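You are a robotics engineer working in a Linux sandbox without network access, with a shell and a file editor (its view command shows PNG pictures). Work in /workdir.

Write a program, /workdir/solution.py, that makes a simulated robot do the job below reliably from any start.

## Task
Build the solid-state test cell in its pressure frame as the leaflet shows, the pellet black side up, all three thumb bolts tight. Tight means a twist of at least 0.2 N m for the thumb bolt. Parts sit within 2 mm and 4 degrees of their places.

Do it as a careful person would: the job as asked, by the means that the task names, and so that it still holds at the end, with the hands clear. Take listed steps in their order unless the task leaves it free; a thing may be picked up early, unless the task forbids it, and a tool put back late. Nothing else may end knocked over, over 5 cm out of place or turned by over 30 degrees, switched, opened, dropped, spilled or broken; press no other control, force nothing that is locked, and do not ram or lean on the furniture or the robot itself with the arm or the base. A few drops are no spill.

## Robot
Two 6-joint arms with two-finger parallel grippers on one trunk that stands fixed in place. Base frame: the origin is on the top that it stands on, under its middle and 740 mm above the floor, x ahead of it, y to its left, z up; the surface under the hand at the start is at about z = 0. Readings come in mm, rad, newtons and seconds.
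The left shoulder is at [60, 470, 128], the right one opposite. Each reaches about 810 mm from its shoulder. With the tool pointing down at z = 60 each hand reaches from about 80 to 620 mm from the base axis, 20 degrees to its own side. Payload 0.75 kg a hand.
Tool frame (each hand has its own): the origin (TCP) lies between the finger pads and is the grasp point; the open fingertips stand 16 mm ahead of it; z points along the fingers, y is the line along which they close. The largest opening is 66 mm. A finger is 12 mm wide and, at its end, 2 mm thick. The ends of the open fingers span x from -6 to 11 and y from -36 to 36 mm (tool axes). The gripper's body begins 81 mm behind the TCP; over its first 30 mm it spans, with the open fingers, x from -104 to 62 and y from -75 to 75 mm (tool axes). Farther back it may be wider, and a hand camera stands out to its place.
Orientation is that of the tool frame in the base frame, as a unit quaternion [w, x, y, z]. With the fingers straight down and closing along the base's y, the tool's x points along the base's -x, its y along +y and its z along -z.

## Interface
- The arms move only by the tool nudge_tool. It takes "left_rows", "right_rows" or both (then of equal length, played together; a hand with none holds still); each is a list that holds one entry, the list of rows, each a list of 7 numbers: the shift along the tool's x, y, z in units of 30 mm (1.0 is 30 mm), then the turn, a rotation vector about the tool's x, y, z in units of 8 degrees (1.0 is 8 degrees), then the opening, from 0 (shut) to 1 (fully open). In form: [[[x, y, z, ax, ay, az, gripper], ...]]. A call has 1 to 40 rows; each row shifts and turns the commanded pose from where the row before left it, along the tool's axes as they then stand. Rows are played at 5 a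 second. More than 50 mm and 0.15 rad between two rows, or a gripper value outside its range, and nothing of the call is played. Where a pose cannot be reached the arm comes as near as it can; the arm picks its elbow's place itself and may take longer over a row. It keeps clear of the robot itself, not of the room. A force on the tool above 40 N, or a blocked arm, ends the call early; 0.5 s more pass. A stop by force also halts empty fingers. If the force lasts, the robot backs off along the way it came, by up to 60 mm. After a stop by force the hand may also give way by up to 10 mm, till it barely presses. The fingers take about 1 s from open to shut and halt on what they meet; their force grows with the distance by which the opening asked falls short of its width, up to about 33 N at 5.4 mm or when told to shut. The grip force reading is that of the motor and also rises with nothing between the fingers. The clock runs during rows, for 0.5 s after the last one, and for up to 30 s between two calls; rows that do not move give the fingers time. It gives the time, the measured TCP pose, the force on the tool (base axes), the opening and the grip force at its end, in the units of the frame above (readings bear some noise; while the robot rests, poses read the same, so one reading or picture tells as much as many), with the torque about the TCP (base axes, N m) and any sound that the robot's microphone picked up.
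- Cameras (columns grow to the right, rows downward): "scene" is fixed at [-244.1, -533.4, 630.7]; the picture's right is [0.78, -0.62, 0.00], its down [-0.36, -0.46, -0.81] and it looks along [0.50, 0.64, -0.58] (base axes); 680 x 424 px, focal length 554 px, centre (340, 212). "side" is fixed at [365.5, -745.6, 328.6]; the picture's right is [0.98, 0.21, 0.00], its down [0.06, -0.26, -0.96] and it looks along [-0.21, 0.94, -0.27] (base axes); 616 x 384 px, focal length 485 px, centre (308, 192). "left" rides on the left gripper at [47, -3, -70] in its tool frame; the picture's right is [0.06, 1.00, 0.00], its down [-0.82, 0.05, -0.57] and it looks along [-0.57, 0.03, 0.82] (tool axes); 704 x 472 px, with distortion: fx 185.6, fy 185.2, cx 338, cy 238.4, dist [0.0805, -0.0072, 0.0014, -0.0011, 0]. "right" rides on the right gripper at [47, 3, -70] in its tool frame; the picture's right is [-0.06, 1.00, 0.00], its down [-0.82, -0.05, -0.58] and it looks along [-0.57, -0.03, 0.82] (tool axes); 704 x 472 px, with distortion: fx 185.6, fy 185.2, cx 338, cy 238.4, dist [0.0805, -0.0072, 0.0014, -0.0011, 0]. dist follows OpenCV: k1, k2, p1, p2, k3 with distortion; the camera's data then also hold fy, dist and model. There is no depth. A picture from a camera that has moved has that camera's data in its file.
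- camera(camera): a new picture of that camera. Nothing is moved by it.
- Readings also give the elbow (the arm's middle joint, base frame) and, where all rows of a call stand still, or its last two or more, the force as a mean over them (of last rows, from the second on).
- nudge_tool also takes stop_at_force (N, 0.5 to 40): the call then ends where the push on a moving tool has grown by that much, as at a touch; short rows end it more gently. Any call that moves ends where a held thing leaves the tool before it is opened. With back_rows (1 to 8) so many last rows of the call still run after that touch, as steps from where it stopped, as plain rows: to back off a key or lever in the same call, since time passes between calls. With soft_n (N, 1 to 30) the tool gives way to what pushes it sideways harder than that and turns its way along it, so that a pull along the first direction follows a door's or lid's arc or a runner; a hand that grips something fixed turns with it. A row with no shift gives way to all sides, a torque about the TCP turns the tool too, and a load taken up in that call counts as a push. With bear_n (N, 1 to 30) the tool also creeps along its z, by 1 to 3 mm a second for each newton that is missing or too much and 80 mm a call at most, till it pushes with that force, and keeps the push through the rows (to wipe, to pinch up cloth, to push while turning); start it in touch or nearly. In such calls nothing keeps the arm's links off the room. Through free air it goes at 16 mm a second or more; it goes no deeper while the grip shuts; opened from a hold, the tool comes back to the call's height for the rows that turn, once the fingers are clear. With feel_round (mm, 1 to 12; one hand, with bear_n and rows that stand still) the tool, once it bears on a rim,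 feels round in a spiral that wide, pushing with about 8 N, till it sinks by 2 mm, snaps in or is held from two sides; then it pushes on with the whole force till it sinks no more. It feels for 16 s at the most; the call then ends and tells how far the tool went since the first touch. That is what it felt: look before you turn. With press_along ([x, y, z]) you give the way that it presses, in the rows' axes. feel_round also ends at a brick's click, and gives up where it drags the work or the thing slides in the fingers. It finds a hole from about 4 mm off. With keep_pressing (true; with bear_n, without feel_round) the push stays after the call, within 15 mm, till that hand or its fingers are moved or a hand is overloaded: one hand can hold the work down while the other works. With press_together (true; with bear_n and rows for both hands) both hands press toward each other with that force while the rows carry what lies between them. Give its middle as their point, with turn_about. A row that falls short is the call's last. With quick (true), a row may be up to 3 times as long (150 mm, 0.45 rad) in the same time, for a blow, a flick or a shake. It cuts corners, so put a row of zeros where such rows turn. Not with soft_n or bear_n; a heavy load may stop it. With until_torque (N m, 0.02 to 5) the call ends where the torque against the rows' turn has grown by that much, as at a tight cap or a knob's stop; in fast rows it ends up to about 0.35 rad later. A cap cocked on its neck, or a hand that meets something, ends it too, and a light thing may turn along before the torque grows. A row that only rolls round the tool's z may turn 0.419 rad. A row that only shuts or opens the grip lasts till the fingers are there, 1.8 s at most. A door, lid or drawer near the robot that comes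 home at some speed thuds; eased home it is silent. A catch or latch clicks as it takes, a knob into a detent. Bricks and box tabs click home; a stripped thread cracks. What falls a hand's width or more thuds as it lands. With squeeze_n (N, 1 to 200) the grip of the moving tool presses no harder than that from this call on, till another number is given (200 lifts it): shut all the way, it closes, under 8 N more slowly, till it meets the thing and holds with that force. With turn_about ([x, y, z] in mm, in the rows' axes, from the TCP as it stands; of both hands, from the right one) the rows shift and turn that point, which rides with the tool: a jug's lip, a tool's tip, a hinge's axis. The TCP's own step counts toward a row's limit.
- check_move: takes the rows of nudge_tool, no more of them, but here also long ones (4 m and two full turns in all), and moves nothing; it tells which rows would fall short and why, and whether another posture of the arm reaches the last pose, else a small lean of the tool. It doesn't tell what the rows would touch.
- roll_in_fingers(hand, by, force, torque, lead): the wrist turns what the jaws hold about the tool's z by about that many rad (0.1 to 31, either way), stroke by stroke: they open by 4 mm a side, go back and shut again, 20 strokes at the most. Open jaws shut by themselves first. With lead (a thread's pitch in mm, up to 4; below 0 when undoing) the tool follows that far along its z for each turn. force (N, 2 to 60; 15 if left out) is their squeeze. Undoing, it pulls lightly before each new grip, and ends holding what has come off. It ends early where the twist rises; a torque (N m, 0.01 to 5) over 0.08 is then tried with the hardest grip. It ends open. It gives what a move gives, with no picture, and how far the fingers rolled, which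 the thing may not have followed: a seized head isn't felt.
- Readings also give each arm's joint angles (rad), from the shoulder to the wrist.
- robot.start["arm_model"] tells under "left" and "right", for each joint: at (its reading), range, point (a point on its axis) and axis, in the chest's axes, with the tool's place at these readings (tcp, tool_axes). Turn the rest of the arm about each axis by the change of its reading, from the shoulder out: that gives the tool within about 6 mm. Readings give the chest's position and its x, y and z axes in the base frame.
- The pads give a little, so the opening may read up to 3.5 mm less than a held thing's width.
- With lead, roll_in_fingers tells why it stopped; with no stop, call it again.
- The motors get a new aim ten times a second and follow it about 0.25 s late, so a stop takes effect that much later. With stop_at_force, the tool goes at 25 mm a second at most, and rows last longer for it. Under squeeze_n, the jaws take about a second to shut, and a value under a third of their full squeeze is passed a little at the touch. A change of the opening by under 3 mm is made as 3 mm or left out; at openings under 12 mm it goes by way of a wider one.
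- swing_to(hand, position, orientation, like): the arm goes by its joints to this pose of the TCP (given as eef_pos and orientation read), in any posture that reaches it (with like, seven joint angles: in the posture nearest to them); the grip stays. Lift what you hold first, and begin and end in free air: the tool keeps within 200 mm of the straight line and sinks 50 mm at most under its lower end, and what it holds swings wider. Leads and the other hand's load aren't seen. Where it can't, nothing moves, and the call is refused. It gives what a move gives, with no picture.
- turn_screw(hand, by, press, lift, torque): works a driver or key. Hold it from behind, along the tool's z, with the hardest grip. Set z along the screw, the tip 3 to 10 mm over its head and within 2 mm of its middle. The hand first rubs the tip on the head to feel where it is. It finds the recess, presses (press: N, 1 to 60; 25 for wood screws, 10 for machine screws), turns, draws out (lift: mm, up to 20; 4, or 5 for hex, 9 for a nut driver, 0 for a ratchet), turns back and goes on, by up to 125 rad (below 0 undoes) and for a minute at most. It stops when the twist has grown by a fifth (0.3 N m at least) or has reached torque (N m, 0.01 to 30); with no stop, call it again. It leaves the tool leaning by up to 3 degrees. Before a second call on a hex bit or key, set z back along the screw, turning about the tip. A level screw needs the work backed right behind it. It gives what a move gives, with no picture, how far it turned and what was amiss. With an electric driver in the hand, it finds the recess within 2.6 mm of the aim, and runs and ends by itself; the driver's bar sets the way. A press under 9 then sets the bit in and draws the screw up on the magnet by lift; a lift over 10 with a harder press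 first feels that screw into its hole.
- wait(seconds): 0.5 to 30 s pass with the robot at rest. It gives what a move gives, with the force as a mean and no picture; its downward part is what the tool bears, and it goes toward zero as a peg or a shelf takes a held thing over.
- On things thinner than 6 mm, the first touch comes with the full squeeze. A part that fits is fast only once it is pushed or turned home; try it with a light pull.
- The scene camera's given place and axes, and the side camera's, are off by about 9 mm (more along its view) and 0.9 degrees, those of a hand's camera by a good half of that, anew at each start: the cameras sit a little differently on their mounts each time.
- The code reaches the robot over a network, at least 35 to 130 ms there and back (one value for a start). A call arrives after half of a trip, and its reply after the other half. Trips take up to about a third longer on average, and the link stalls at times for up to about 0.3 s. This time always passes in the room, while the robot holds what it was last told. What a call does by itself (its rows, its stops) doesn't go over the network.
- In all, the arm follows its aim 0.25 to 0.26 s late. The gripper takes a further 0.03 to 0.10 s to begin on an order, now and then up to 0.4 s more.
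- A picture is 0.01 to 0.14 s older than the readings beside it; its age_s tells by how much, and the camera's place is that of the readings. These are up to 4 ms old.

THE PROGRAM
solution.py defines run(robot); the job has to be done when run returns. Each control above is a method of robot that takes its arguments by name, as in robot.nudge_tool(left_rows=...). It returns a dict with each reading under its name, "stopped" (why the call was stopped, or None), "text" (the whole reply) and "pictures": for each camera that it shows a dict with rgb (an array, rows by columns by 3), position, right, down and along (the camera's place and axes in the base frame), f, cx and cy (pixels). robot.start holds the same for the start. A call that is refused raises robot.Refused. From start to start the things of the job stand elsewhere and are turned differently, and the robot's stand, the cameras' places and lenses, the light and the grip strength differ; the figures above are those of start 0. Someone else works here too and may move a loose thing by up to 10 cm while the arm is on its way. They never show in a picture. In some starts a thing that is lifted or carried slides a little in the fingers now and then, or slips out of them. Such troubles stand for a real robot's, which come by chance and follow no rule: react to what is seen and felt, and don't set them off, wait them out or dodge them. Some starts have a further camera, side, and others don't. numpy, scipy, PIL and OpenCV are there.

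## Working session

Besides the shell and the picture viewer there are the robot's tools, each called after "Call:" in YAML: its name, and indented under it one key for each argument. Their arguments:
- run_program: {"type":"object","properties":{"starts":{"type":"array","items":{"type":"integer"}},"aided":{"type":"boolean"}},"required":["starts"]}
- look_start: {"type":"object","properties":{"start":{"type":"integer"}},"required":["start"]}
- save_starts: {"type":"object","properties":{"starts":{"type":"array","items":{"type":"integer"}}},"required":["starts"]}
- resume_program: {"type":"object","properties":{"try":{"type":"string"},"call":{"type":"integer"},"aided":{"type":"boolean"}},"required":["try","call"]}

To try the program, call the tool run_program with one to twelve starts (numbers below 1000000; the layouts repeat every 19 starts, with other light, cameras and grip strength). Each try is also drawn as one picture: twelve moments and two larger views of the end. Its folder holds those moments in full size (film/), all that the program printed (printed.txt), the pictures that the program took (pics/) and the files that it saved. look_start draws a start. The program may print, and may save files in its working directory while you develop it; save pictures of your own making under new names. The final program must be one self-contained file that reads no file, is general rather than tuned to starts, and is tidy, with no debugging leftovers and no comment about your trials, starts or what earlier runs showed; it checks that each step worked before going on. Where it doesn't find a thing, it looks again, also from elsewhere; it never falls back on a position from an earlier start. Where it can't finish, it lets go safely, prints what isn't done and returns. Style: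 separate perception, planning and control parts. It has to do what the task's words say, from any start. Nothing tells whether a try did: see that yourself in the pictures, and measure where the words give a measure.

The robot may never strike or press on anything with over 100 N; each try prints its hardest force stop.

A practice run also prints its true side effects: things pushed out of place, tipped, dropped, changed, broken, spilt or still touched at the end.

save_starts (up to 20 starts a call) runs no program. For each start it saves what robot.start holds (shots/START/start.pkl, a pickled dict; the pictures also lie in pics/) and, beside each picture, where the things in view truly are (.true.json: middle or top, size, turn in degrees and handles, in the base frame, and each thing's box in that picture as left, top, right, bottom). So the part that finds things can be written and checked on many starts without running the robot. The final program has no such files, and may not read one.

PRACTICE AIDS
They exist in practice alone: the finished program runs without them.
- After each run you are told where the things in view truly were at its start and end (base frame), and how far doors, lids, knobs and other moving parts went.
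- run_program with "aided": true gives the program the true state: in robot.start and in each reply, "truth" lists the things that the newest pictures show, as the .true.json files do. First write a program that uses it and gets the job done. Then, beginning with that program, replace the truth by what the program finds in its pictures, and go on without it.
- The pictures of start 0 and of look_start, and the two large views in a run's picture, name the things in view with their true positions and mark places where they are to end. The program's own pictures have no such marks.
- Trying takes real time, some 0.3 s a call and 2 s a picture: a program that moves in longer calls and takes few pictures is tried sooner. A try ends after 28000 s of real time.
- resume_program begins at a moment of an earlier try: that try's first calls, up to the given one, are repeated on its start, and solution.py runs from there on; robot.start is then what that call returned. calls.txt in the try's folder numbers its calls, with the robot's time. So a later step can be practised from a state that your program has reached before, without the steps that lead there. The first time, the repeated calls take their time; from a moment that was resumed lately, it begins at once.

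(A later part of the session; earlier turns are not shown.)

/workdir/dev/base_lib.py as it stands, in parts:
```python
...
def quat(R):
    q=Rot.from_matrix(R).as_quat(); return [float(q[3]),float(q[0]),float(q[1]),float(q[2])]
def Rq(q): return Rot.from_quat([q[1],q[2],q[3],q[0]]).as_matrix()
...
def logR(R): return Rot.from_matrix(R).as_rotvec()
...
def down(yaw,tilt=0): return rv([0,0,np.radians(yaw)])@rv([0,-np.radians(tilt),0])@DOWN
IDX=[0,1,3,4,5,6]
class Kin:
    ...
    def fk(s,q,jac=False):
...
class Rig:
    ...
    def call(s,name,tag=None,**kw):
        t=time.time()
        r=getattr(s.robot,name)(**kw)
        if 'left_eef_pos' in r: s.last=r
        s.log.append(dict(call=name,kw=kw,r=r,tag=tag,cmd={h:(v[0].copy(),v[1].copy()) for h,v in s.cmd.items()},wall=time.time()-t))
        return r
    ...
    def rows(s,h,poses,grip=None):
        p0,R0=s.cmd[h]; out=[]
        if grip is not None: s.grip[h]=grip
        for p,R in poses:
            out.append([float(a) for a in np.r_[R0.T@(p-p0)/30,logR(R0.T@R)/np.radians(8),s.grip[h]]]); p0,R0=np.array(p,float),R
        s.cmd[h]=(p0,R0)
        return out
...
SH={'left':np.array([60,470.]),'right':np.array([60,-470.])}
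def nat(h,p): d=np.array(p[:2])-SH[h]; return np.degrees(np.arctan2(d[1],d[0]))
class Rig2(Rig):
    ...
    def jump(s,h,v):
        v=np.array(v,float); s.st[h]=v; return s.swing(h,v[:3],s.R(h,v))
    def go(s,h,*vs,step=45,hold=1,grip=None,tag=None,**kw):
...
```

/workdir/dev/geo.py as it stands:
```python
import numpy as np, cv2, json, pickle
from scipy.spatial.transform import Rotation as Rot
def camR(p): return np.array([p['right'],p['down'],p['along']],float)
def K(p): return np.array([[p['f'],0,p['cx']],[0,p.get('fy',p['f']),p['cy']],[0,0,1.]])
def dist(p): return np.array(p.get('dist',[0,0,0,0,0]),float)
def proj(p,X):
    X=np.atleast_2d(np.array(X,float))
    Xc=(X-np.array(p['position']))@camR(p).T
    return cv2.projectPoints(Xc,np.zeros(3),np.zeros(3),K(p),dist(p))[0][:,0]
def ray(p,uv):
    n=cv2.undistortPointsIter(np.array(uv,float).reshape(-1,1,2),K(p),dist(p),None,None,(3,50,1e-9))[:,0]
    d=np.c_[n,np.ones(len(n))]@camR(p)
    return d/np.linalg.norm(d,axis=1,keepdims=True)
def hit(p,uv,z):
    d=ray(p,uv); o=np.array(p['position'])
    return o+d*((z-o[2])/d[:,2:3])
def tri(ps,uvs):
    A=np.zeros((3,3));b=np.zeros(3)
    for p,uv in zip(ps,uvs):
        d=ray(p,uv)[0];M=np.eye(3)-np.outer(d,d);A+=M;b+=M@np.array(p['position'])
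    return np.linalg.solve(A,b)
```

Call:
save_starts:
  starts: [19,20,21,22,23,24,25,26,27,28,29,30,31,32,33,34,35,36,37]

```text
shots/19: start.pkl, pics/000_scene.true.json, pics/000_right.true.json, pics/000_left.true.json, pics/000_side.true.json
shots/20: start.pkl, pics/000_scene.true.json, pics/000_right.true.json, pics/000_left.true.json, pics/000_side.true.json
shots/21: start.pkl, pics/000_scene.true.json, pics/000_right.true.json, pics/000_left.true.json, pics/000_side.true.json
shots/22: start.pkl, pics/000_scene.true.json, pics/000_right.true.json, pics/000_left.true.json, pics/000_side.true.json
shots/23: start.pkl, pics/000_scene.true.json, pics/000_right.true.json, pics/000_left.true.json, pics/000_side.true.json
shots/24: start.pkl, pics/000_scene.true.json, pics/000_right.true.json, pics/000_left.true.json, pics/000_side.true.json
shots/25: start.pkl, pics/000_scene.true.json, pics/000_right.true.json, pics/000_left.true.json, pics/000_side.true.json
shots/26: start.pkl, pics/000_scene.true.json, pics/000_right.true.json, pics/000_left.true.json, pics/000_side.true.json
shots/27: start.pkl, pics/000_scene.true.json, pics/000_right.true.json, pics/000_left.true.json, pics/000_side.true.json
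shots/28: start.pkl, pics/000_scene.true.json, pics/000_right.true.json, pics/000_left.true.json, pics/000_side.true.json
shots/29: start.pkl, pics/000_scene.true.json, pics/000_right.true.json, pics/000_left.true.json, pics/000_side.true.json
shots/30: start.pkl, pics/000_scene.true.json, pics/000_right.true.json, pics/000_left.true.json, pics/000_side.true.json
shots/31: start.pkl, pics/000_scene.true.json, pics/000_right.true.json, pics/000_left.true.json, pics/000_side.true.json
shots/32: start.pkl, pics/000_scene.true.json, pics/000_right.true.json, pics/000_left.true.json, pics/000_side.true.json
shots/33: start.pkl, pics/000_scene.true.json, pics/000_right.true.json, pics/000_left.true.json, pics/000_side.true.json
shots/34: start.pkl, pics/000_scene.true.json, pics/000_right.true.json, pics/000_left.true.json, pics/000_side.true.json
shots/35: start.pkl, pics/000_scene.true.json, pics/000_right.true.json, pics/000_left.true.json, pics/000_side.true.json
shots/36: start.pkl, pics/000_scene.true.json, pics/000_right.true.json, pics/000_left.true.json, pics/000_side.true.json
shots/37: start.pkl, pics/000_scene.true.json, pics/000_right.true.json, pics/000_left.true.json, pics/000_side.true.json
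```

```bash
cd /workdir; cat > dev/truth.py <<'EOF'
import json,numpy as np
def truth(s):
    seen={}
    for c in ['scene','side','left','right']:
        try: t=json.load(open(f'/workdir/shots/{s}/pics/000_{c}.true.json'))
        except FileNotFoundError: continue
        for th in t['things']: seen[(th['name'],tuple(th['centre']))]=th
    T={}
    for (n,c),th in sorted(seen.items()): T.setdefault(n,[]).append(th)
    return T
EOF
python3 -c "
import sys,os; sys.path.insert(0,'dev')
from truth import *
a=np.radians(76)
def beyond(p,sg): # distance beyond limit plane
    d=np.array(p[:2])-[60,470*sg]; return -(d[0]*np.sin(a)+sg*d[1]*np.cos(a)), np.hypot(*d)
for s in range(19):
    T=truth(s);U=truth(s+19); out=[]
    b=T['pressure frame base'][0]
    for n,v in T.items():
        for th in v:
            c=th['centre']; L=beyond(c,1);R=beyond(c,-1)
            m=min([x[0] for x in (L,R) if x[1]<620] or [999])
            if m>-5 and n!='pressure frame base': out.append(f'{n.split()[-1]}({c[0]:.0f},{c[1]:.0f}):{m:.0f}')
    print(s,'base',b['centre'][:2],b['yaw'],U['pressure frame base'][0]['centre'][:2],'L/R',np.round(beyond(b['centre'],1)),np.round(beyond(b['centre'],-1)),out,'side' if os.path.exists(f'shots/{s+19}/pics/000_side.png') else 'noside')
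print({th['tilt'] for s in range(38) for n,v in truth(s).items() for th in v})
for n in T: 
    c=np.array([th['centre'] for s in range(19) for th in truth(s).get(n,[])]); print(n,c.min(0),c.max(0))
"
```

```text
0 base [244.0, 105.0] 1.0 [244.0, 105.0] L/R [-90. 409.] [-39. 604.] ['body(-5,295):105', 'plate(111,-152):27', 'jacket(136,-28):33'] side
1 base [186.0, -66.0] -82.0 [186.0, -66.0] L/R [  7. 551.] [-25. 423.] ['plate(4,-272):102', 'jacket(27,134):113'] side
2 base [210.0, 23.0] -77.0 [210.0, 23.0] L/R [-37. 471.] [-26. 515.] ['body(36,155):99', 'plate(9,-246):104'] side
3 base [225.0, 6.0] 49.0 [225.0, 6.0] L/R [-48. 492.] [-45. 504.] ['plate(69,-268):40'] side
4 base [210.0, -86.0] 147.0 [210.0, -86.0] L/R [-11. 576.] [-53. 412.] ['body(-49,221):166', 'plate(-74,-165):204', 'jacket(74,168):59'] side
5 base [272.0, -32.0] 102.0 [272.0, -32.0] L/R [-84. 545.] [-100.  487.] ['body(88,-14):83'] side
6 base [234.0, -20.0] -87.0 [234.0, -20.0] L/R [-50. 520.] [-60. 482.] ['body(85,99):65', 'plate(44,-202):80', 'piston(85,259):27'] side
7 base [284.0, 17.0] 18.0 [284.0, 17.0] L/R [-108.  505.] [-100.  536.] ['piston(46,234):71'] side
8 base [146.0, 86.0] -75.0 [146.0, 86.0] L/R [  9. 394.] [ 51. 563.] ['piston(10,266):98'] side
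9 base [154.0, -108.0] -153.0 [154.0, -108.0] L/R [ 49. 586.] [ -4. 374.] ['body(112,31):56', 'plate(4,-306):94', 'piston(-20,182):147', 'cup(-72,-84):221'] side
10 base [341.0, -12.0] -113.0 [341.0, -12.0] L/R [-156.  558.] [-162.  537.] ['cap(80,-137):61', 'body(91,-5):82', 'cup(148,-66):12'] side
11 base [177.0, -76.0] -170.0 [177.0, -76.0] L/R [ 19. 558.] [-18. 411.] ['cap(87,44):77', 'piston(104,138):38', 'plate(-37,-327):129', 'jacket(-66,168):195', 'cup(46,242):69'] side
12 base [140.0, 78.0] 23.0 [140.0, 78.0] L/R [ 17. 400.] [ 55. 554.] ['piston(94,-92):58', 'cup(-18,104):164'] side
13 base [199.0, -55.0] -5.0 [199.0, -55.0] L/R [ -8. 543.] [-34. 438.] ['cap(81,81):74', 'piston(29,151):107'] side
14 base [296.0, 0.0] 107.0 [296.0, 0.0] L/R [-115.  526.] [-115.  526.] ['plate(1,-208):121', 'jacket(132,18):39', 'piston(73,161):62'] side
15 base [233.0, 55.0] -92.0 [233.0, 55.0] L/R [-67. 450.] [-41. 553.] ['cap(161,-77):-3', 'plate(71,-237):46', 'piston(-44,178):172', 'cup(90,127):54'] side
16 base [262.0, 109.0] -61.0 [262.0, 109.0] L/R [-109.  414.] [-56. 613.] ['jacket(111,49):52'] side
17 base [159.0, -12.0] -71.0 [159.0, -12.0] L/R [ 21. 492.] [ 15. 469.] ['body(92,331):3', 'plate(-27,-166):158', 'cup(112,173):21'] side
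18 base [289.0, -37.0] -72.0 [289.0, -37.0] L/R [-100.  556.] [-117.  490.] ['body(153,14):20', 'plate(124,-109):25'] side
{0, 1}
black insulator cap [  80. -360.    7.] [497.  81.   7.]
brass piston [ 104. -115.   12.] [526. 545.  12.]
cell body [-49. -14.  19.] [398. 426.  19.]
cell pellet [200. 133.  25.] [412. 300.  25.]
pressure frame base [ 140. -108.   11.] [341. 109.  11.]
pressure plate [ -74. -365.   14.] [253. -94.  14.]
seal ring [200.  43.  24.] [417. 256.  24.]
spacer sleeve [ 122. -457.   54.] [400. -25.  54.]
steel jacket [-66. -59.  12.] [416. 305.  12.]
steel piston [-44. -92.  19.] [480. 316.  19.]
thumb bolt [ 186. -417.   63.] [446. -23.  63.]
white insulator cup [-72. -84.   7.] [465. 415.   7.]
```

```bash
cd /workdir; cat > dev/e5.py <<'EOF'
@guarded
def run(robot,g):
    park={'left':[250,420,280,0,0],'right':[250,-420,280,0,0]}
    for h in park: g.jump(h,park[h])
    h='left';sg=-1
    def sw(p,R,like=None):
        try:
            kw=dict(like=like) if like else {}
            r=robot.swing_to(hand=h,position=[float(a) for a in p],orientation=quat(R),**kw); print('  OK',r[h+'_joint angles'],r[h+'_eef_pos'],r['stopped']); g.jump(h,park[h])
        except robot.Refused as e: print('  REF',e)
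    print('far'); sw([1200,400,200],down(0))
    print('mast'); sw([-30,0,100],down(0))
    for a in (85,100,115,130,150,170):
        p=np.r_[SH[h]+300*np.array([np.cos(np.radians(a)),sg*np.sin(np.radians(a))]),200]
        print(a,p.round()); sw(p,down(sg*a))
    k=g.kin[h]
    def chk(qs):
        p0,R0=g.cmd[h]; rows=[]
        for q in qs:
            p,R=k.fk(np.array(q))
            rows.append([float(x) for x in np.r_[R0.T@(p-p0)/30,logR(R0.T@R)/np.radians(8),1]]); p0,R0=p,R
        return robot.check_move(**{h+'_rows':[rows]})['text'][:260]
    for q1,q2,q4 in ((-1.2,1.2,1.5),(-0.6,0.6,1.2),(0.0,0.3,1.2),(0.6,0.3,1.2),(1.0,0.2,1.0),(-1.6,2.2,1.5)):
        q0=g.q(h); qa=np.array([0.5,q1,q2,0,q4,0])
        qs=[q0+(qa-q0)*t for t in np.linspace(0.1,1,10)]+[[a,q1,q2,0,q4,0] for a in np.arange(1.0,2.4,0.05)]
        try: print(q1,q2,chk(qs))
        except robot.Refused as e: print('REF',e)
EOF
cat dev/base_lib.py dev/e5.py > solution.py
```

```text
(no output)
```

Call:
run_program:
  starts: [4]

```text
start 4: the program ran to its end; ended at 5 s after 16 calls; force stops 0; side effects: none; picture: runs/010_start4/film.png
truly, at the start (base frame, mm): pressure frame base middle [210.0, -86.0, 11.0], turned 147.0 degrees; white insulator cup middle [186.0, 81.0, 7.0], turned -14.0 degrees; steel piston middle [192.0, 316.0, 19.0], turned -7.0 degrees; seal ring middle [273.0, 89.0, 24.0], turned -91.0 degrees; cell body middle [-49.0, 221.0, 19.0], turned 150.0 degrees; steel jacket middle [74.0, 168.0, 12.0], turned -168.0 degrees; cell pellet middle [274.0, 133.0, 25.0], turned -91.0 degrees; seal ring middle [272.0, 43.0, 24.0], turned -91.0 degrees; brass piston middle [159.0, 165.0, 12.0], turned -6.0 degrees; black insulator cap middle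 [410.0, -360.0, 7.0], turned 177.0 degrees; pressure plate middle [-74.0, -165.0, 14.0], turned -109.0 degrees; spacer sleeve middle [232.0, -226.0, 54.0], turned -99.0 degrees; spacer sleeve middle [224.0, -278.0, 54.0], turned -99.0 degrees; spacer sleeve middle [215.0, -329.0, 54.0], turned -99.0 degrees; thumb bolt middle [278.0, -234.0, 63.0], turned -99.0 degrees; thumb bolt middle [271.0, -287.0, 63.0], turned -99.0 degrees
truly, at the end (base frame, mm): pressure frame base middle [210.0, -86.0, 11.0], turned 147.0 degrees; white insulator cup middle [186.0, 81.0, 7.0], turned -14.0 degrees; steel piston middle [192.0, 316.0, 19.0], turned -7.0 degrees; seal ring middle [273.0, 89.0, 24.0], turned -91.0 degrees; cell body middle [-49.0, 221.0, 19.0], turned 150.0 degrees; steel jacket middle [74.0, 168.0, 12.0], turned -168.0 degrees; cell pellet middle [274.0, 133.0, 25.0], turned -91.0 degrees; seal ring middle [272.0, 43.0, 24.0], turned -91.0 degrees; brass piston middle [159.0, 165.0, 12.0], turned -6.0 degrees; black insulator cap middle [410.0, -360.0, 7.0], turned 177.0 degrees; pressure plate middle [-74.0, -165.0, 14.0], turned -109.0 degrees; spacer sleeve middle [232.0, -226.0, 54.0], turned -99.0 degrees; spacer sleeve middle [224.0, -278.0, 54.0], turned -99.0 degrees; spacer sleeve middle [215.0, -329.0, 54.0], turned -99.0 degrees; thumb bolt middle [278.0, -234.0, 63.0], turned -99.0 degrees; thumb bolt middle [271.0, -287.0, 63.0], turned -99.0 degrees
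far
  REF it found no way there; nothing moved
mast
  REF it found no way there; nothing moved
85 [ 86. 171. 200.]
  REF it found no way there; nothing moved
100 [  8. 175. 200.]
  REF it found no way there; nothing moved
115 [-67. 198. 200.]
  REF it found no way there; nothing moved
130 [-133.  240.  200.]
  REF it found no way there; nothing moved
150 [-200.  320.  200.]
  REF it found no way there; nothing moved
170 [-235.  418.  200.]
  REF it found no way there; nothing moved
-1.2 1.2 left hand would fall short: row 19, 20, 21, 22, 23, 24, 25, 26, 27, 28, 29, 30, 31, 32, 33, 34, 35, 36, 37, 38 (row 19: the arm would meet the robot's body; short by 4.0 mm and 0.07 rad; no clear posture reaches the last pose from here)
-0.6 0.6 left hand would fall short: row 19, 20, 21, 22, 23, 24, 25, 26, 27, 28, 29, 30, 31, 32, 33, 34, 35, 36, 37, 38 (row 19: the arm would meet the robot's body; short by 4.0 mm and 0.07 rad; no clear posture reaches the last pose from here; it does with the tool t
0.0 0.3 left hand would fall short: row 19, 20, 21, 22, 23, 24, 25, 26, 27, 28, 29, 30, 31, 32, 33, 34, 35, 36, 37, 38 (row 19: the arm would meet the robot's body; short by 20.0 mm and 0.052 rad; no clear posture reaches the last pose from here; it does with the tool
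0.6 0.3 left hand would fall short: row 18, 19, 20, 21, 22, 23, 24, 25, 26, 27, 28, 29, 30, 31, 32, 33, 34, 35, 36, 37, 38 (row 18: the arm would meet the robot's body; short by 5.0 mm and 0.0 rad; no clear posture reaches the last pose from here)
1.0 0.2 left hand would fall short: row 10, 18, 19, 20, 21, 22, 23, 24, 25, 26, 27, 28, 29, 30, 31, 32, 33, 34, 35, 36, 37, 38 (row 10: the arm is stretched; short by 12.0 mm and 0.017 rad; no clear posture reaches the last pose from here)
-1.6 2.2 left hand would fall short: row 10, 11, 12, 13, 14, 15, 16, 17, 18, 19, 20, 21, 22, 23, 24, 25, 26, 27, 28, 29, 30, 31, 32, 33, 34, 35, 36, 37, 38 (row 10: the arm would meet the robot's body; short by 9.0 mm and 0.07 rad; no clear posture reaches the last pos
```

```bash
cd /workdir; cat > dev/e3.py <<'EOF'
@guarded
def run(robot,g):
    T={}
    for t in robot.start['truth']: T.setdefault(t['name'],[]).append(np.array(t['centre']))
    tall=np.array(T['spacer sleeve']+T['thumb bolt'])[:,:2]
    park={'left':[250,420,280,0,0],'right':[250,-420,280,0,0]}
    for h in park: g.jump(h,park[h])
    def ok(h,v):
        v=np.array(v,float);R=g.R(h,v); w=v[:3]-200*R[:,2]
        return abs(nat(h,w))<74 and np.linalg.norm(w-np.r_[SH[h],128])<585 and np.linalg.norm(v[:2])>140
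    jobs={'left':[],'right':[]}
    for name,z in (('white insulator cup',50),('steel piston',70),('cell body',70),('brass piston',55),('cell pellet',58),('seal ring',58),
                   ('steel jacket',55),('pressure plate',60),('black insulator cap',50),('spacer sleeve',150),('thumb bolt',155)):
        if name not in T: continue
        c=T[name][0]
        jobs['left' if c[1]>-10 else 'right'].append((name,c,z))
    def visit(h,name,vs):
        first=True
        for v in vs:
            v=np.array(v,float); w=v.copy(); w[2]=max(165,v[2])
            if not ok(h,v) or (first and not ok(h,w)): continue
            if first:
                s=g.st[h].copy(); s[2]=max(s[2],165)
                if not ok(h,s): s[2]=g.st[h][2]
                g.go(h,s,w,v)
            else: g.go(h,v)
            first=False
            g.call('camera',name,camera=h)
    for h in jobs:
        for name,c,z in jobs[h]:
            if c[0]>400: continue
            if np.linalg.norm(tall-c[:2],axis=1).min()<170 and z<100: z=100
            vs=[]
            for k,(roll,back,tilt) in enumerate(((-50,0,0),(10,25,25),(60,-25,0))):
                yaw=np.radians(nat(h,c)+roll); p=c[:2]-back*np.array([np.cos(yaw),np.sin(yaw)])
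                vs.append(np.r_[p,z+(10 if tilt else 0),roll,tilt])
            visit(h,name,vs)
        b=T['pressure frame base'][0]; vs=[]
        for roll,tilt,z,back in ((-120,0,150,0),(-60,20,140,20),(0,0,130,0),(0,30,150,60),(0,-15,160,-30),(60,20,140,20),(120,0,150,0),(60,0,200,70),(0,0,220,80),(-60,0,200,70),(0,0,95,0)):
            yaw=np.radians(nat(h,b)+roll); p=b[:2]-back*np.array([np.cos(yaw),np.sin(yaw)])
            vs.append(np.r_[p,z,roll,tilt])
        visit(h,'base',vs)
        s=g.st[h].copy(); s[2]=165
        g.go(h,s,park[h])
        sg=1 if h=='left' else -1
        for v in ([330,300*sg,260,0,0],[200,250*sg,260,0,-15],[250,150*sg,220,0,0],[300,400*sg,250,-60*sg,0]):
            if ok(h,v): g.go(h,v); g.call('camera','survey',camera=h)
        g.go(h,park[h])
EOF
cat dev/base_lib.py dev/e3.py > solution.py
```

```text
(no output)
```

Call:
run_program:
  starts: [0,5,7,10,14,16]
  aided: true

```text
start 0: the program ran to its end; ended at 137 s after 92 calls; force stops 0; side effects: none; picture: runs/011_start0/film.png
truly, at the start (base frame, mm): pressure frame base middle [244.0, 105.0, 11.0], turned 1.0 degrees; white insulator cup middle [195.0, 322.0, 7.0], turned -180.0 degrees; steel piston middle [198.0, 261.0, 19.0], turned 146.0 degrees; seal ring middle [324.0, 256.0, 24.0], turned -91.0 degrees; cell body middle [-5.0, 295.0, 19.0], turned 170.0 degrees; steel jacket middle [136.0, -28.0, 12.0], turned 67.0 degrees; cell pellet middle [325.0, 300.0, 25.0], turned -91.0 degrees; seal ring middle [323.0, 210.0, 24.0], turned -91.0 degrees; brass piston middle [318.0, 545.0, 12.0], turned -144.0 degrees; black insulator cap middle [391.0, -222.0, 7.0], turned -67.0 degrees; pressure plate middle [111.0, -152.0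, 14.0], turned -51.0 degrees; spacer sleeve middle [252.0, -25.0, 54.0], turned -87.0 degrees; spacer sleeve middle [255.0, -77.0, 54.0], turned -87.0 degrees; spacer sleeve middle [258.0, -129.0, 54.0], turned -87.0 degrees; thumb bolt middle [299.0, -23.0, 63.0], turned -87.0 degrees; thumb bolt middle [304.0, -76.0, 63.0], turned -87.0 degrees
truly, at the end (base frame, mm): pressure frame base middle [244.0, 105.0, 11.0], turned 1.0 degrees; white insulator cup middle [195.0, 322.0, 7.0], turned -180.0 degrees; steel piston middle [198.0, 261.0, 19.0], turned 146.0 degrees; seal ring middle [324.0, 256.0, 24.0], turned -91.0 degrees; cell body middle [-5.0, 295.0, 19.0], turned 170.0 degrees; steel jacket middle [136.0, -28.0, 12.0], turned 67.0 degrees; cell pellet middle [325.0, 300.0, 25.0], turned -91.0 degrees; seal ring middle [323.0, 210.0, 24.0], turned -91.0 degrees; brass piston middle [318.0, 545.0, 12.0], turned -144.0 degrees; black insulator cap middle [391.0, -222.0, 7.0], turned -67.0 degrees; pressure plate middle [111.0, -152.0, 14.0], turned -51.0 degrees; spacer sleeve middle [252.0, -25.0, 54.0], turned -87.0 degrees; spacer sleeve middle [255.0, -77.0, 54.0], turned -87.0 degrees; spacer sleeve middle [258.0, -129.0, 54.0], turned -87.0 degrees; thumb bolt middle [299.0, -23.0, 63.0], turned -87.0 degrees; thumb bolt middle [304.0, -76.0, 63.0], turned -87.0 degrees

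start 5: the program ran to its end; ended at 152 s after 104 calls; force stops 0; side effects: none; picture: runs/011_start5/film.png
truly, at the start (base frame, mm): pressure frame base middle [272.0, -32.0, 11.0], turned 102.0 degrees; white insulator cup middle [465.0, 249.0, 7.0], turned 84.0 degrees; steel piston middle [276.0, 159.0, 19.0], turned 139.0 degrees; seal ring middle [362.0, 171.0, 24.0], turned -98.0 degrees; cell body middle [88.0, -14.0, 19.0], turned 101.0 degrees; steel jacket middle [416.0, -26.0, 12.0], turned 80.0 degrees; cell pellet middle [368.0, 214.0, 25.0], turned -98.0 degrees; seal ring middle [356.0, 125.0, 24.0], turned -98.0 degrees; brass piston middle [360.0, 350.0, 12.0], turned 35.0 degrees; black insulator cap middle [195.0, -163.0, 7.0], turned -104.0 degrees; pressure plate middle [220.0, -365.0, 14.0], turned 133.0 degrees; spacer sleeve middle [352.0, -193.0, 54.0], turned -69.0 degrees; spacer sleeve middle [371.0, -242.0, 54.0], turned -69.0 degrees; spacer sleeve middle [389.0, -291.0, 54.0], turned -69.0 degrees; thumb bolt middle [396.0, -177.0, 63.0], turned -69.0 degrees; thumb bolt middle [417.0, -226.0, 63.0], turned -69.0 degrees
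truly, at the end (base frame, mm): pressure frame base middle [272.0, -32.0, 11.0], turned 102.0 degrees; white insulator cup middle [465.0, 249.0, 7.0], turned 84.0 degrees; steel piston middle [276.0, 159.0, 19.0], turned 139.0 degrees; seal ring middle [362.0, 171.0, 24.0], turned -98.0 degrees; cell body middle [88.0, -14.0, 19.0], turned 101.0 degrees; steel jacket middle [416.0, -26.0, 12.0], turned 80.0 degrees; cell pellet middle [368.0, 214.0, 25.0], turned -98.0 degrees; seal ring middle [356.0, 125.0, 24.0], turned -98.0 degrees; brass piston middle [360.0, 350.0, 12.0], turned 35.0 degrees; black insulator cap middle [195.0, -163.0, 7.0], turned -104.0 degrees; pressure plate middle [220.0, -365.0, 14.0], turned 133.0 degrees; spacer sleeve middle [352.0, -193.0, 54.0], turned -69.0 degrees; spacer sleeve middle [371.0, -242.0, 54.0], turned -69.0 degrees; spacer sleeve middle [389.0, -291.0, 54.0], turned -69.0 degrees; thumb bolt middle [396.0, -177.0, 63.0], turned -69.0 degrees; thumb bolt middle [417.0, -226.0, 63.0], turned -69.0 degrees

start 7: the program ran to its end; ended at 140 s after 96 calls; force stops 0; side effects: none; picture: runs/011_start7/film.png
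truly, at the start (base frame, mm): pressure frame base middle [284.0, 17.0, 11.0], turned 18.0 degrees; white insulator cup middle [163.0, 204.0, 7.0], turned -90.0 degrees; steel piston middle [46.0, 234.0, 19.0], turned 22.0 degrees; seal ring middle [319.0, 189.0, 24.0], turned -96.0 degrees; cell body middle [233.0, 276.0, 19.0], turned -80.0 degrees; steel jacket middle [406.0, -18.0, 12.0], turned 135.0 degrees; cell pellet middle [324.0, 233.0, 25.0], turned -96.0 degrees; seal ring middle [315.0, 144.0, 24.0], turned -96.0 degrees; brass piston middle [433.0, 380.0, 12.0], turned 176.0 degrees; black insulator cap middle [183.0, -143.0, 7.0], turned -101.0 degrees; pressure plate middle [241.0, -295.0, 14.0], turned 20.0 degrees; spacer sleeve middle [385.0, -119.0, 54.0], turned -92.0 degrees; spacer sleeve middle [383.0, -171.0, 54.0], turned -92.0 degrees; spacer sleeve middle [382.0, -223.0, 54.0], turned -92.0 degrees; thumb bolt middle [432.0, -121.0, 63.0], turned -92.0 degrees; thumb bolt middle [432.0, -174.0, 63.0], turned -92.0 degrees
truly, at the end (base frame, mm): pressure frame base middle [284.0, 17.0, 11.0], turned 18.0 degrees; white insulator cup middle [163.0, 204.0, 7.0], turned -90.0 degrees; steel piston middle [46.0, 234.0, 19.0], turned 22.0 degrees; seal ring middle [319.0, 189.0, 24.0], turned -96.0 degrees; cell body middle [233.0, 276.0, 19.0], turned -80.0 degrees; steel jacket middle [406.0, -18.0, 12.0], turned 135.0 degrees; cell pellet middle [324.0, 233.0, 25.0], turned -96.0 degrees; seal ring middle [315.0, 144.0, 24.0], turned -96.0 degrees; brass piston middle [433.0, 380.0, 12.0], turned 176.0 degrees; black insulator cap middle [183.0, -143.0, 7.0], turned -101.0 degrees; pressure plate middle [241.0, -295.0, 14.0],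 turned 20.0 degrees; spacer sleeve middle [385.0, -119.0, 54.0], turned -92.0 degrees; spacer sleeve middle [383.0, -171.0, 54.0], turned -92.0 degrees; spacer sleeve middle [382.0, -223.0, 54.0], turned -92.0 degrees; thumb bolt middle [432.0, -121.0, 63.0], turned -92.0 degrees; thumb bolt middle [432.0, -174.0, 63.0], turned -92.0 degrees

start 10: the program ran to its end; ended at 132 s after 90 calls; force stops 0; side effects: none; picture: runs/011_start10/film.png
truly, at the start (base frame, mm): pressure frame base middle [341.0, -12.0, 11.0], turned -113.0 degrees; white insulator cup middle [148.0, -66.0, 7.0], turned -15.0 degrees; steel piston middle [237.0, 168.0, 19.0], turned -168.0 degrees; seal ring middle [350.0, 179.0, 24.0], turned -90.0 degrees; cell body middle [91.0, -5.0, 19.0], turned -93.0 degrees; steel jacket middle [196.0, 56.0, 12.0], turned 65.0 degrees; cell pellet middle [350.0, 223.0, 25.0], turned -90.0 degrees; seal ring middle [350.0, 133.0, 24.0], turned -90.0 degrees; brass piston middle [500.0, 212.0, 12.0], turned 117.0 degrees; black insulator cap middle [80.0, -137.0, 7.0], turned 74.0 degrees; pressure plate middle [201.0, -359.0, 14.0], turned -100.0 degrees; spacer sleeve middle [324.0, -224.0, 54.0], turned -67.0 degrees; spacer sleeve middle [344.0, -271.0, 54.0], turned -67.0 degrees; spacer sleeve middle [365.0, -319.0, 54.0], turned -67.0 degrees; thumb bolt middle [367.0, -205.0, 63.0], turned -67.0 degrees; thumb bolt middle [389.0, -253.0, 63.0], turned -67.0 degrees
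truly, at the end (base frame, mm): pressure frame base middle [341.0, -12.0, 11.0], turned -113.0 degrees; white insulator cup middle [148.0, -66.0, 7.0], turned -15.0 degrees; steel piston middle [237.0, 168.0, 19.0], turned -168.0 degrees; seal ring middle [350.0, 179.0, 24.0], turned -90.0 degrees; cell body middle [91.0, -5.0, 19.0], turned -93.0 degrees; steel jacket middle [196.0, 56.0, 12.0], turned 65.0 degrees; cell pellet middle [350.0, 223.0, 25.0], turned -90.0 degrees; seal ring middle [350.0, 133.0, 24.0], turned -90.0 degrees; brass piston middle [500.0, 212.0, 12.0], turned 117.0 degrees; black insulator cap middle [80.0, -137.0, 7.0], turned 74.0 degrees; pressure plate middle [201.0, -359.0, 14.0], turned -100.0 degrees; spacer sleeve middle [324.0, -224.0, 54.0], turned -67.0 degrees; spacer sleeve middle [344.0, -271.0, 54.0], turned -67.0 degrees; spacer sleeve middle [365.0, -319.0, 54.0], turned -67.0 degrees; thumb bolt middle [367.0, -205.0, 63.0], turned -67.0 degrees; thumb bolt middle [389.0, -253.0, 63.0], turned -67.0 degrees

start 14: the program ran to its end; ended at 171 s after 110 calls; force stops 0; side effects: none; picture: runs/011_start14/film.png
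truly, at the start (base frame, mm): pressure frame base middle [296.0, 0.0, 11.0], turned 107.0 degrees; white insulator cup middle [171.0, 311.0, 7.0], turned -58.0 degrees; steel piston middle [73.0, 161.0, 19.0], turned 34.0 degrees; seal ring middle [304.0, 169.0, 24.0], turned -77.0 degrees; cell body middle [398.0, 270.0, 19.0], turned -111.0 degrees; steel jacket middle [132.0, 18.0, 12.0], turned 0.0 degrees; cell pellet middle [294.0, 212.0, 25.0], turned -77.0 degrees; seal ring middle [315.0, 125.0, 24.0], turned -77.0 degrees; brass piston middle [275.0, 335.0, 12.0], turned 178.0 degrees; black insulator cap middle [185.0, -221.0, 7.0], turned 34.0 degrees; pressure plate middle [1.0, -208.0, 14.0], turned -136.0 degrees; spacer sleeve middle [257.0, -120.0, 54.0], turned -87.0 degrees; spacer sleeve middle [259.0, -172.0, 54.0], turned -87.0 degrees; spacer sleeve middle [262.0, -224.0, 54.0], turned -87.0 degrees; thumb bolt middle [303.0, -118.0, 63.0], turned -87.0 degrees; thumb bolt middle [308.0, -171.0, 63.0], turned -87.0 degrees
truly, at the end (base frame, mm): pressure frame base middle [296.0, 0.0, 11.0], turned 107.0 degrees; white insulator cup middle [171.0, 311.0, 7.0], turned -58.0 degrees; steel piston middle [73.0, 161.0, 19.0], turned 34.0 degrees; seal ring middle [304.0, 169.0, 24.0], turned -77.0 degrees; cell body middle [398.0, 270.0, 19.0], turned -111.0 degrees; steel jacket middle [132.0, 18.0, 12.0], turned 0.0 degrees; cell pellet middle [294.0, 212.0, 25.0], turned -77.0 degrees; seal ring middle [315.0, 125.0, 24.0], turned -77.0 degrees; brass piston middle [275.0, 335.0, 12.0], turned 178.0 degrees; black insulator cap middle [185.0, -221.0, 7.0], turned 34.0 degrees; pressure plate middle [1.0, -208.0, 14.0], turned -136.0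 degrees; spacer sleeve middle [257.0, -120.0, 54.0], turned -87.0 degrees; spacer sleeve middle [259.0, -172.0, 54.0], turned -87.0 degrees; spacer sleeve middle [262.0, -224.0, 54.0], turned -87.0 degrees; thumb bolt middle [303.0, -118.0, 63.0], turned -87.0 degrees; thumb bolt middle [308.0, -171.0, 63.0], turned -87.0 degrees

start 16: the program ran to its end; ended at 122 s after 82 calls; force stops 0; side effects: none; picture: runs/011_start16/film.png
truly, at the start (base frame, mm): pressure frame base middle [262.0, 109.0, 11.0], turned -61.0 degrees; white insulator cup middle [334.0, 270.0, 7.0], turned -84.0 degrees; steel piston middle [246.0, 250.0, 19.0], turned -103.0 degrees; seal ring middle [405.0, 235.0, 24.0], turned -88.0 degrees; cell body middle [181.0, 277.0, 19.0], turned -125.0 degrees; steel jacket middle [111.0, 49.0, 12.0], turned 99.0 degrees; cell pellet middle [404.0, 279.0, 25.0], turned -88.0 degrees; seal ring middle [408.0, 189.0, 24.0], turned -88.0 degrees; brass piston middle [405.0, 397.0, 12.0], turned 85.0 degrees; black insulator cap middle [303.0, -245.0, 7.0], turned -87.0 degrees; pressure plate middle [253.0, -94.0, 14.0], turned 176.0 degrees; spacer sleeve middle [400.0, -106.0, 54.0], turned -93.0 degrees; spacer sleeve middle [397.0, -158.0, 54.0], turned -93.0 degrees; spacer sleeve middle [394.0, -210.0, 54.0], turned -93.0 degrees; thumb bolt middle [446.0, -109.0, 63.0], turned -93.0 degrees; thumb bolt middle [445.0, -162.0, 63.0], turned -93.0 degrees
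truly, at the end (base frame, mm): pressure frame base middle [262.0, 109.0, 11.0], turned -61.0 degrees; white insulator cup middle [334.0, 270.0, 7.0], turned -84.0 degrees; steel piston middle [246.0, 250.0, 19.0], turned -103.0 degrees; seal ring middle [405.0, 235.0, 24.0], turned -88.0 degrees; cell body middle [181.0, 277.0, 19.0], turned -125.0 degrees; steel jacket middle [111.0, 49.0, 12.0], turned 99.0 degrees; cell pellet middle [404.0, 279.0, 25.0], turned -88.0 degrees; seal ring middle [408.0, 189.0, 24.0], turned -88.0 degrees; brass piston middle [405.0, 397.0, 12.0], turned 85.0 degrees; black insulator cap middle [303.0, -245.0, 7.0], turned -87.0 degrees; pressure plate middle [253.0, -94.0, 14.0], turned 176.0 degrees; spacer sleeve middle [400.0, -106.0, 54.0], turned -93.0 degrees; spacer sleeve middle [397.0, -158.0, 54.0], turned -93.0 degrees; spacer sleeve middle [394.0, -210.0, 54.0], turned -93.0 degrees; thumb bolt middle [446.0, -109.0, 63.0], turned -93.0 degrees; thumb bolt middle [445.0, -162.0, 63.0], turned -93.0 degrees
```

```bash
cd /workdir; ls -la --time-style=full-iso runs/011*/log.pkl runs/011*/solution.py; df -h /workdir | tail -1
```

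```text
-rw-r--r-- 1 agent agent 46839509 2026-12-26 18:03:01.617892807 +0000 runs/011_start0/log.pkl
-rw-r--r-- 1 agent agent     7287 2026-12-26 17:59:10.963369676 +0000 runs/011_start0/solution.py
-rw-r--r-- 1 agent agent 45833415 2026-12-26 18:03:11.777893178 +0000 runs/011_start10/log.pkl
-rw-r--r-- 1 agent agent     7287 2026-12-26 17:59:31.640694923 +0000 runs/011_start10/solution.py
-rw-r--r-- 1 agent agent 55888028 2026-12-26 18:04:04.881895119 +0000 runs/011_start14/log.pkl
-rw-r--r-- 1 agent agent     7287 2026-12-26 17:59:13.737974251 +0000 runs/011_start14/solution.py
-rw-r--r-- 1 agent agent 41811677 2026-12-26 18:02:41.041892055 +0000 runs/011_start16/log.pkl
-rw-r--r-- 1 agent agent     7287 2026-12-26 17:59:11.815947215 +0000 runs/011_start16/solution.py
-rw-r--r-- 1 agent agent 52871650 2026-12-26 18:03:31.305893892 +0000 runs/011_start5/log.pkl
-rw-r--r-- 1 agent agent     7287 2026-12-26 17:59:11.967825266 +0000 runs/011_start5/solution.py
-rw-r--r-- 1 agent agent 48849821 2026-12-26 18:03:18.945893440 +0000 runs/011_start7/log.pkl
-rw-r--r-- 1 agent agent     7287 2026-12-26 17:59:33.228402079 +0000 runs/011_start7/solution.py
/dev/vda        252G  2.2G   79G   3% /
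```

```bash
cd /workdir; cat > dev/data.py <<'EOF'
import sys; sys.path.insert(0,'/workdir/dev')
from base_lib import *
from geo import *
def shots(run):
    L=pickle.load(open(f'/workdir/runs/{run}/log.pkl','rb')); out=[]; last=L[0]['r']; prev=None
    for e in L:
        if 'left_eef_pos' in e['r']: prev=last; last=e['r']
        if e['call']=='camera':
            h=e['kw']['camera']
            out.append(dict(h=h,tag=e['tag'],pic=e['r']['pictures'][h],truth=e['r'].get('truth'),q=np.array(last[h+'_joint angles'])[IDX],qprev=np.array(prev[h+'_joint angles'])[IDX],
               p=np.array(last[h+'_eef_pos']),R=Rq(last[h+'_orientation']),cmd=e['cmd'][h],kin=Kin(L[0]['r']['arm_model'][h])))
    return out
def sheet(ims,cols,name):
    while len(ims)%cols: ims.append(ims[0]*0)
    cv2.imwrite(name,np.vstack([np.hstack(ims[i:i+cols]) for i in range(0,len(ims),cols)]))
EOF
cat > dev/an4.py <<'EOF'
from data import *
S=shots('011_start0')+shots('011_start14')+shots('011_start10')+shots('011_start7')
for nm,names in (('p1',['white insulator cup','steel piston','cell body','brass piston']),('p2',['steel jacket','seal ring','cell pellet','black insulator cap'])):
  ims=[]
  for n in names:
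    ss=[s for s in S if s['tag']==n][:5]
    for s in ss:
        c=[t['centre'] for t in s['truth'] if t['name']==n]
        c=min(c,key=lambda c:np.linalg.norm(np.array(c[:2])-s['p'][:2]))
        u,v=proj(s['pic'],c)[0]
        w=100 if n not in('seal ring','cell pellet') else 60
        im=cv2.getRectSubPix(s['pic']['rgb'][:,:,::-1].copy(),(w,w),(round(u)+.5,round(v)+.5))
        ims.append(cv2.resize(im,(300,300),interpolation=cv2.INTER_CUBIC))
    ims+=[ims[0]*0]*(5-len(ss))
  sheet(ims,5,f'tmp/{nm}.png')
EOF
python3 dev/an4.py
```

```text
(no output)
```

View /workdir/tmp/p1.png

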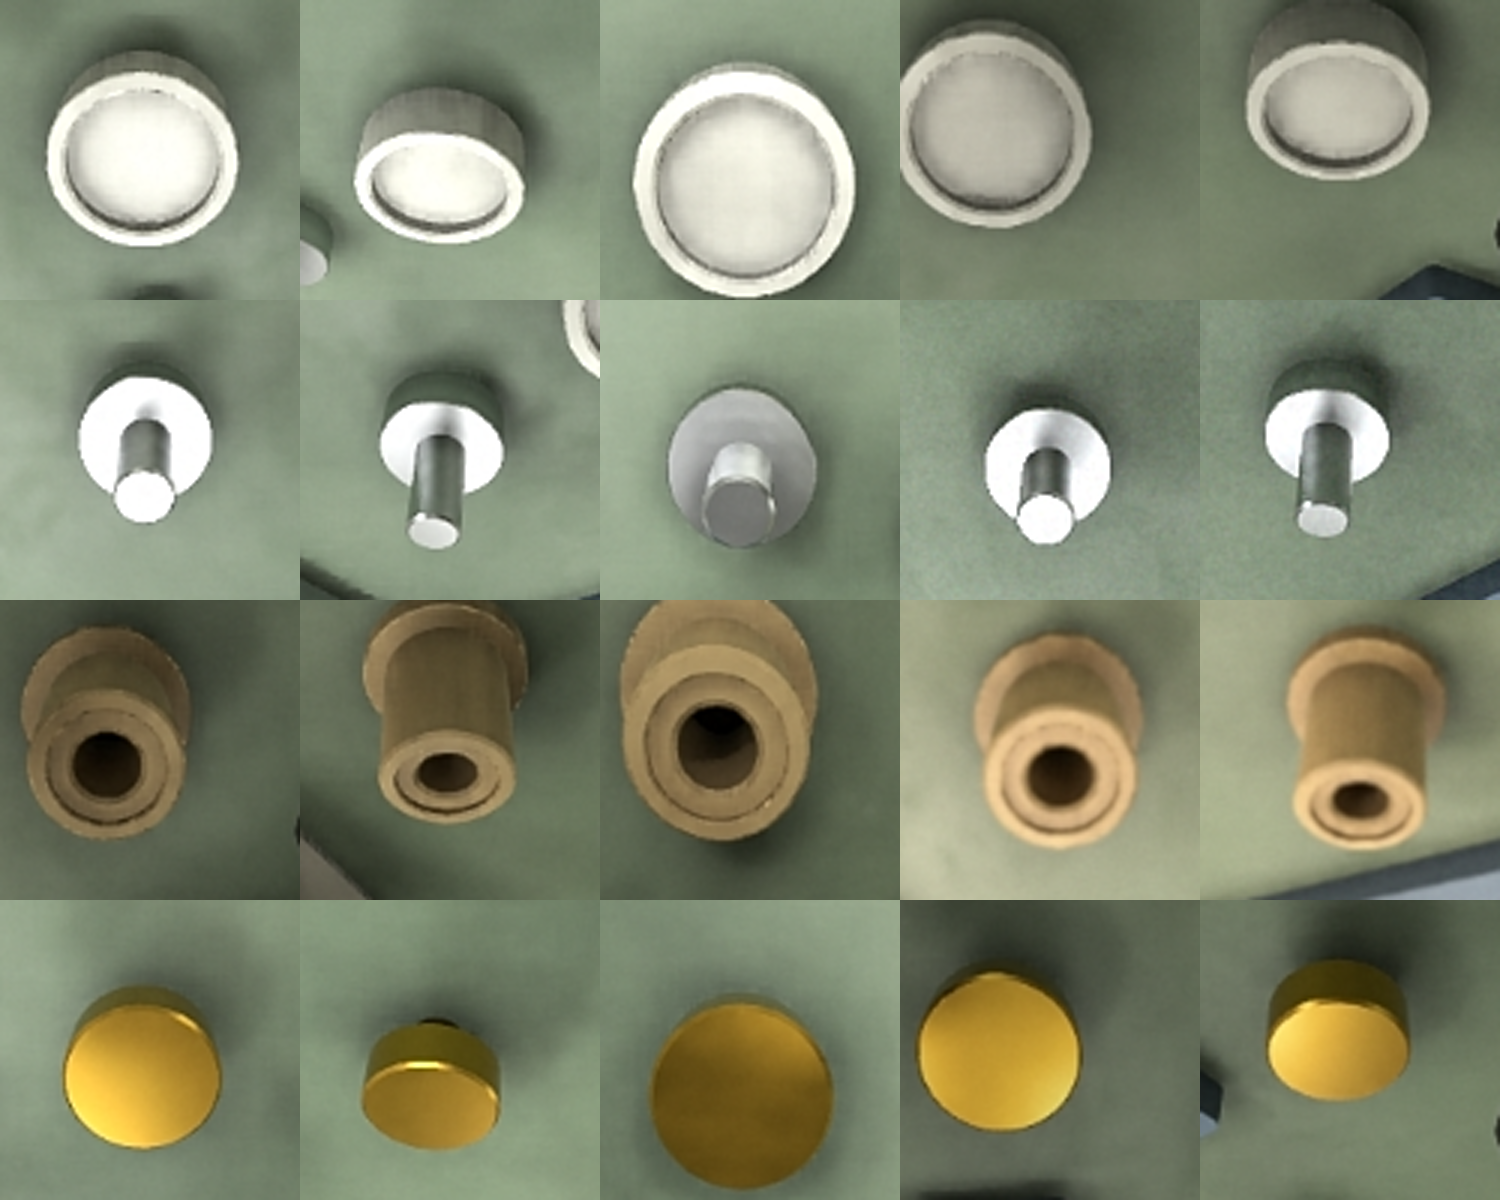

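View /workdir/tmp/p2.png

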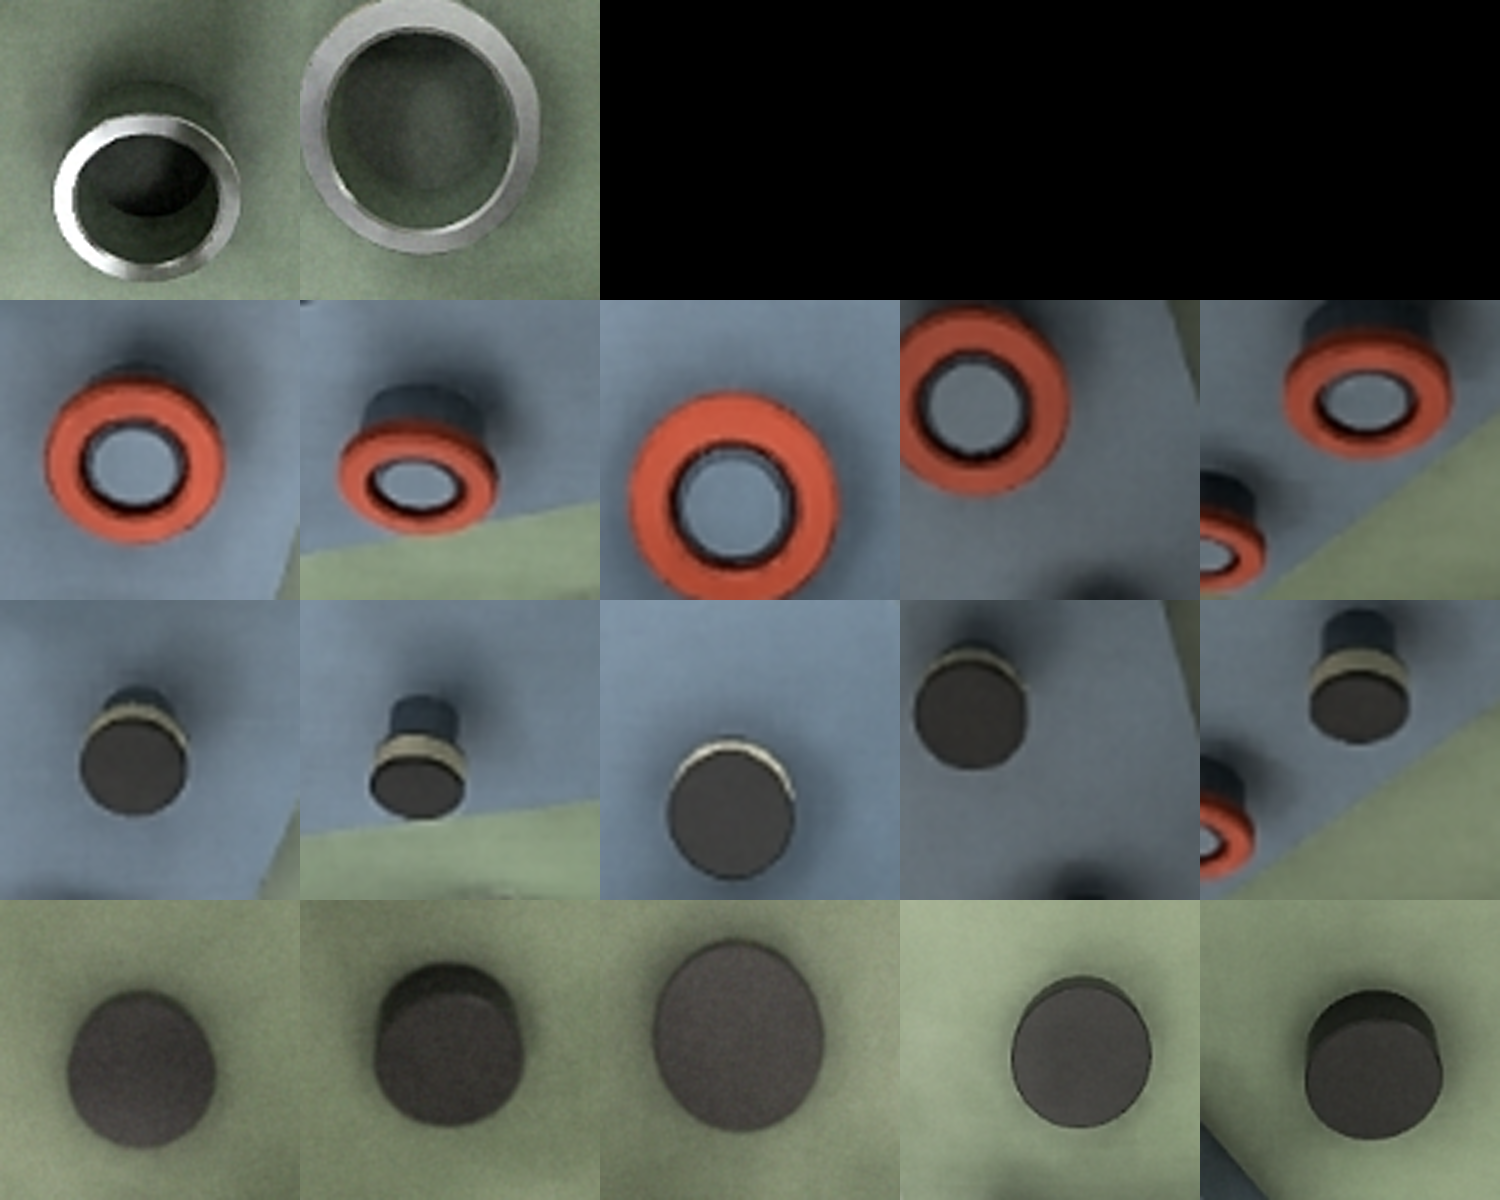

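```bash
cd /workdir; cat > dev/an5.py <<'EOF'
from data import *
S=shots('011_start0')+shots('011_start14')
ims=[]
for s in [x for x in S if x['tag']=='base'][:9]+[x for x in S if x['tag'] in('spacer sleeve','thumb bolt','pressure plate')][:9]:
    im=s['pic']['rgb'][:300,140:540,::-1].copy(); ims.append(im)
sheet(ims[:16],4,'tmp/a.png')
S=shots('005_start0')
sheet([cv2.resize(S[i]['pic']['rgb'][y:y+190,x:x+250,::-1].copy(),None,fx=3,fy=3,interpolation=cv2.INTER_CUBIC) for i,x,y in((9,130,0),(10,200,0),(11,340,50),(13,290,0))],2,'tmp/b.png')
EOF
python3 dev/an5.py
```

```text
(no output)
```

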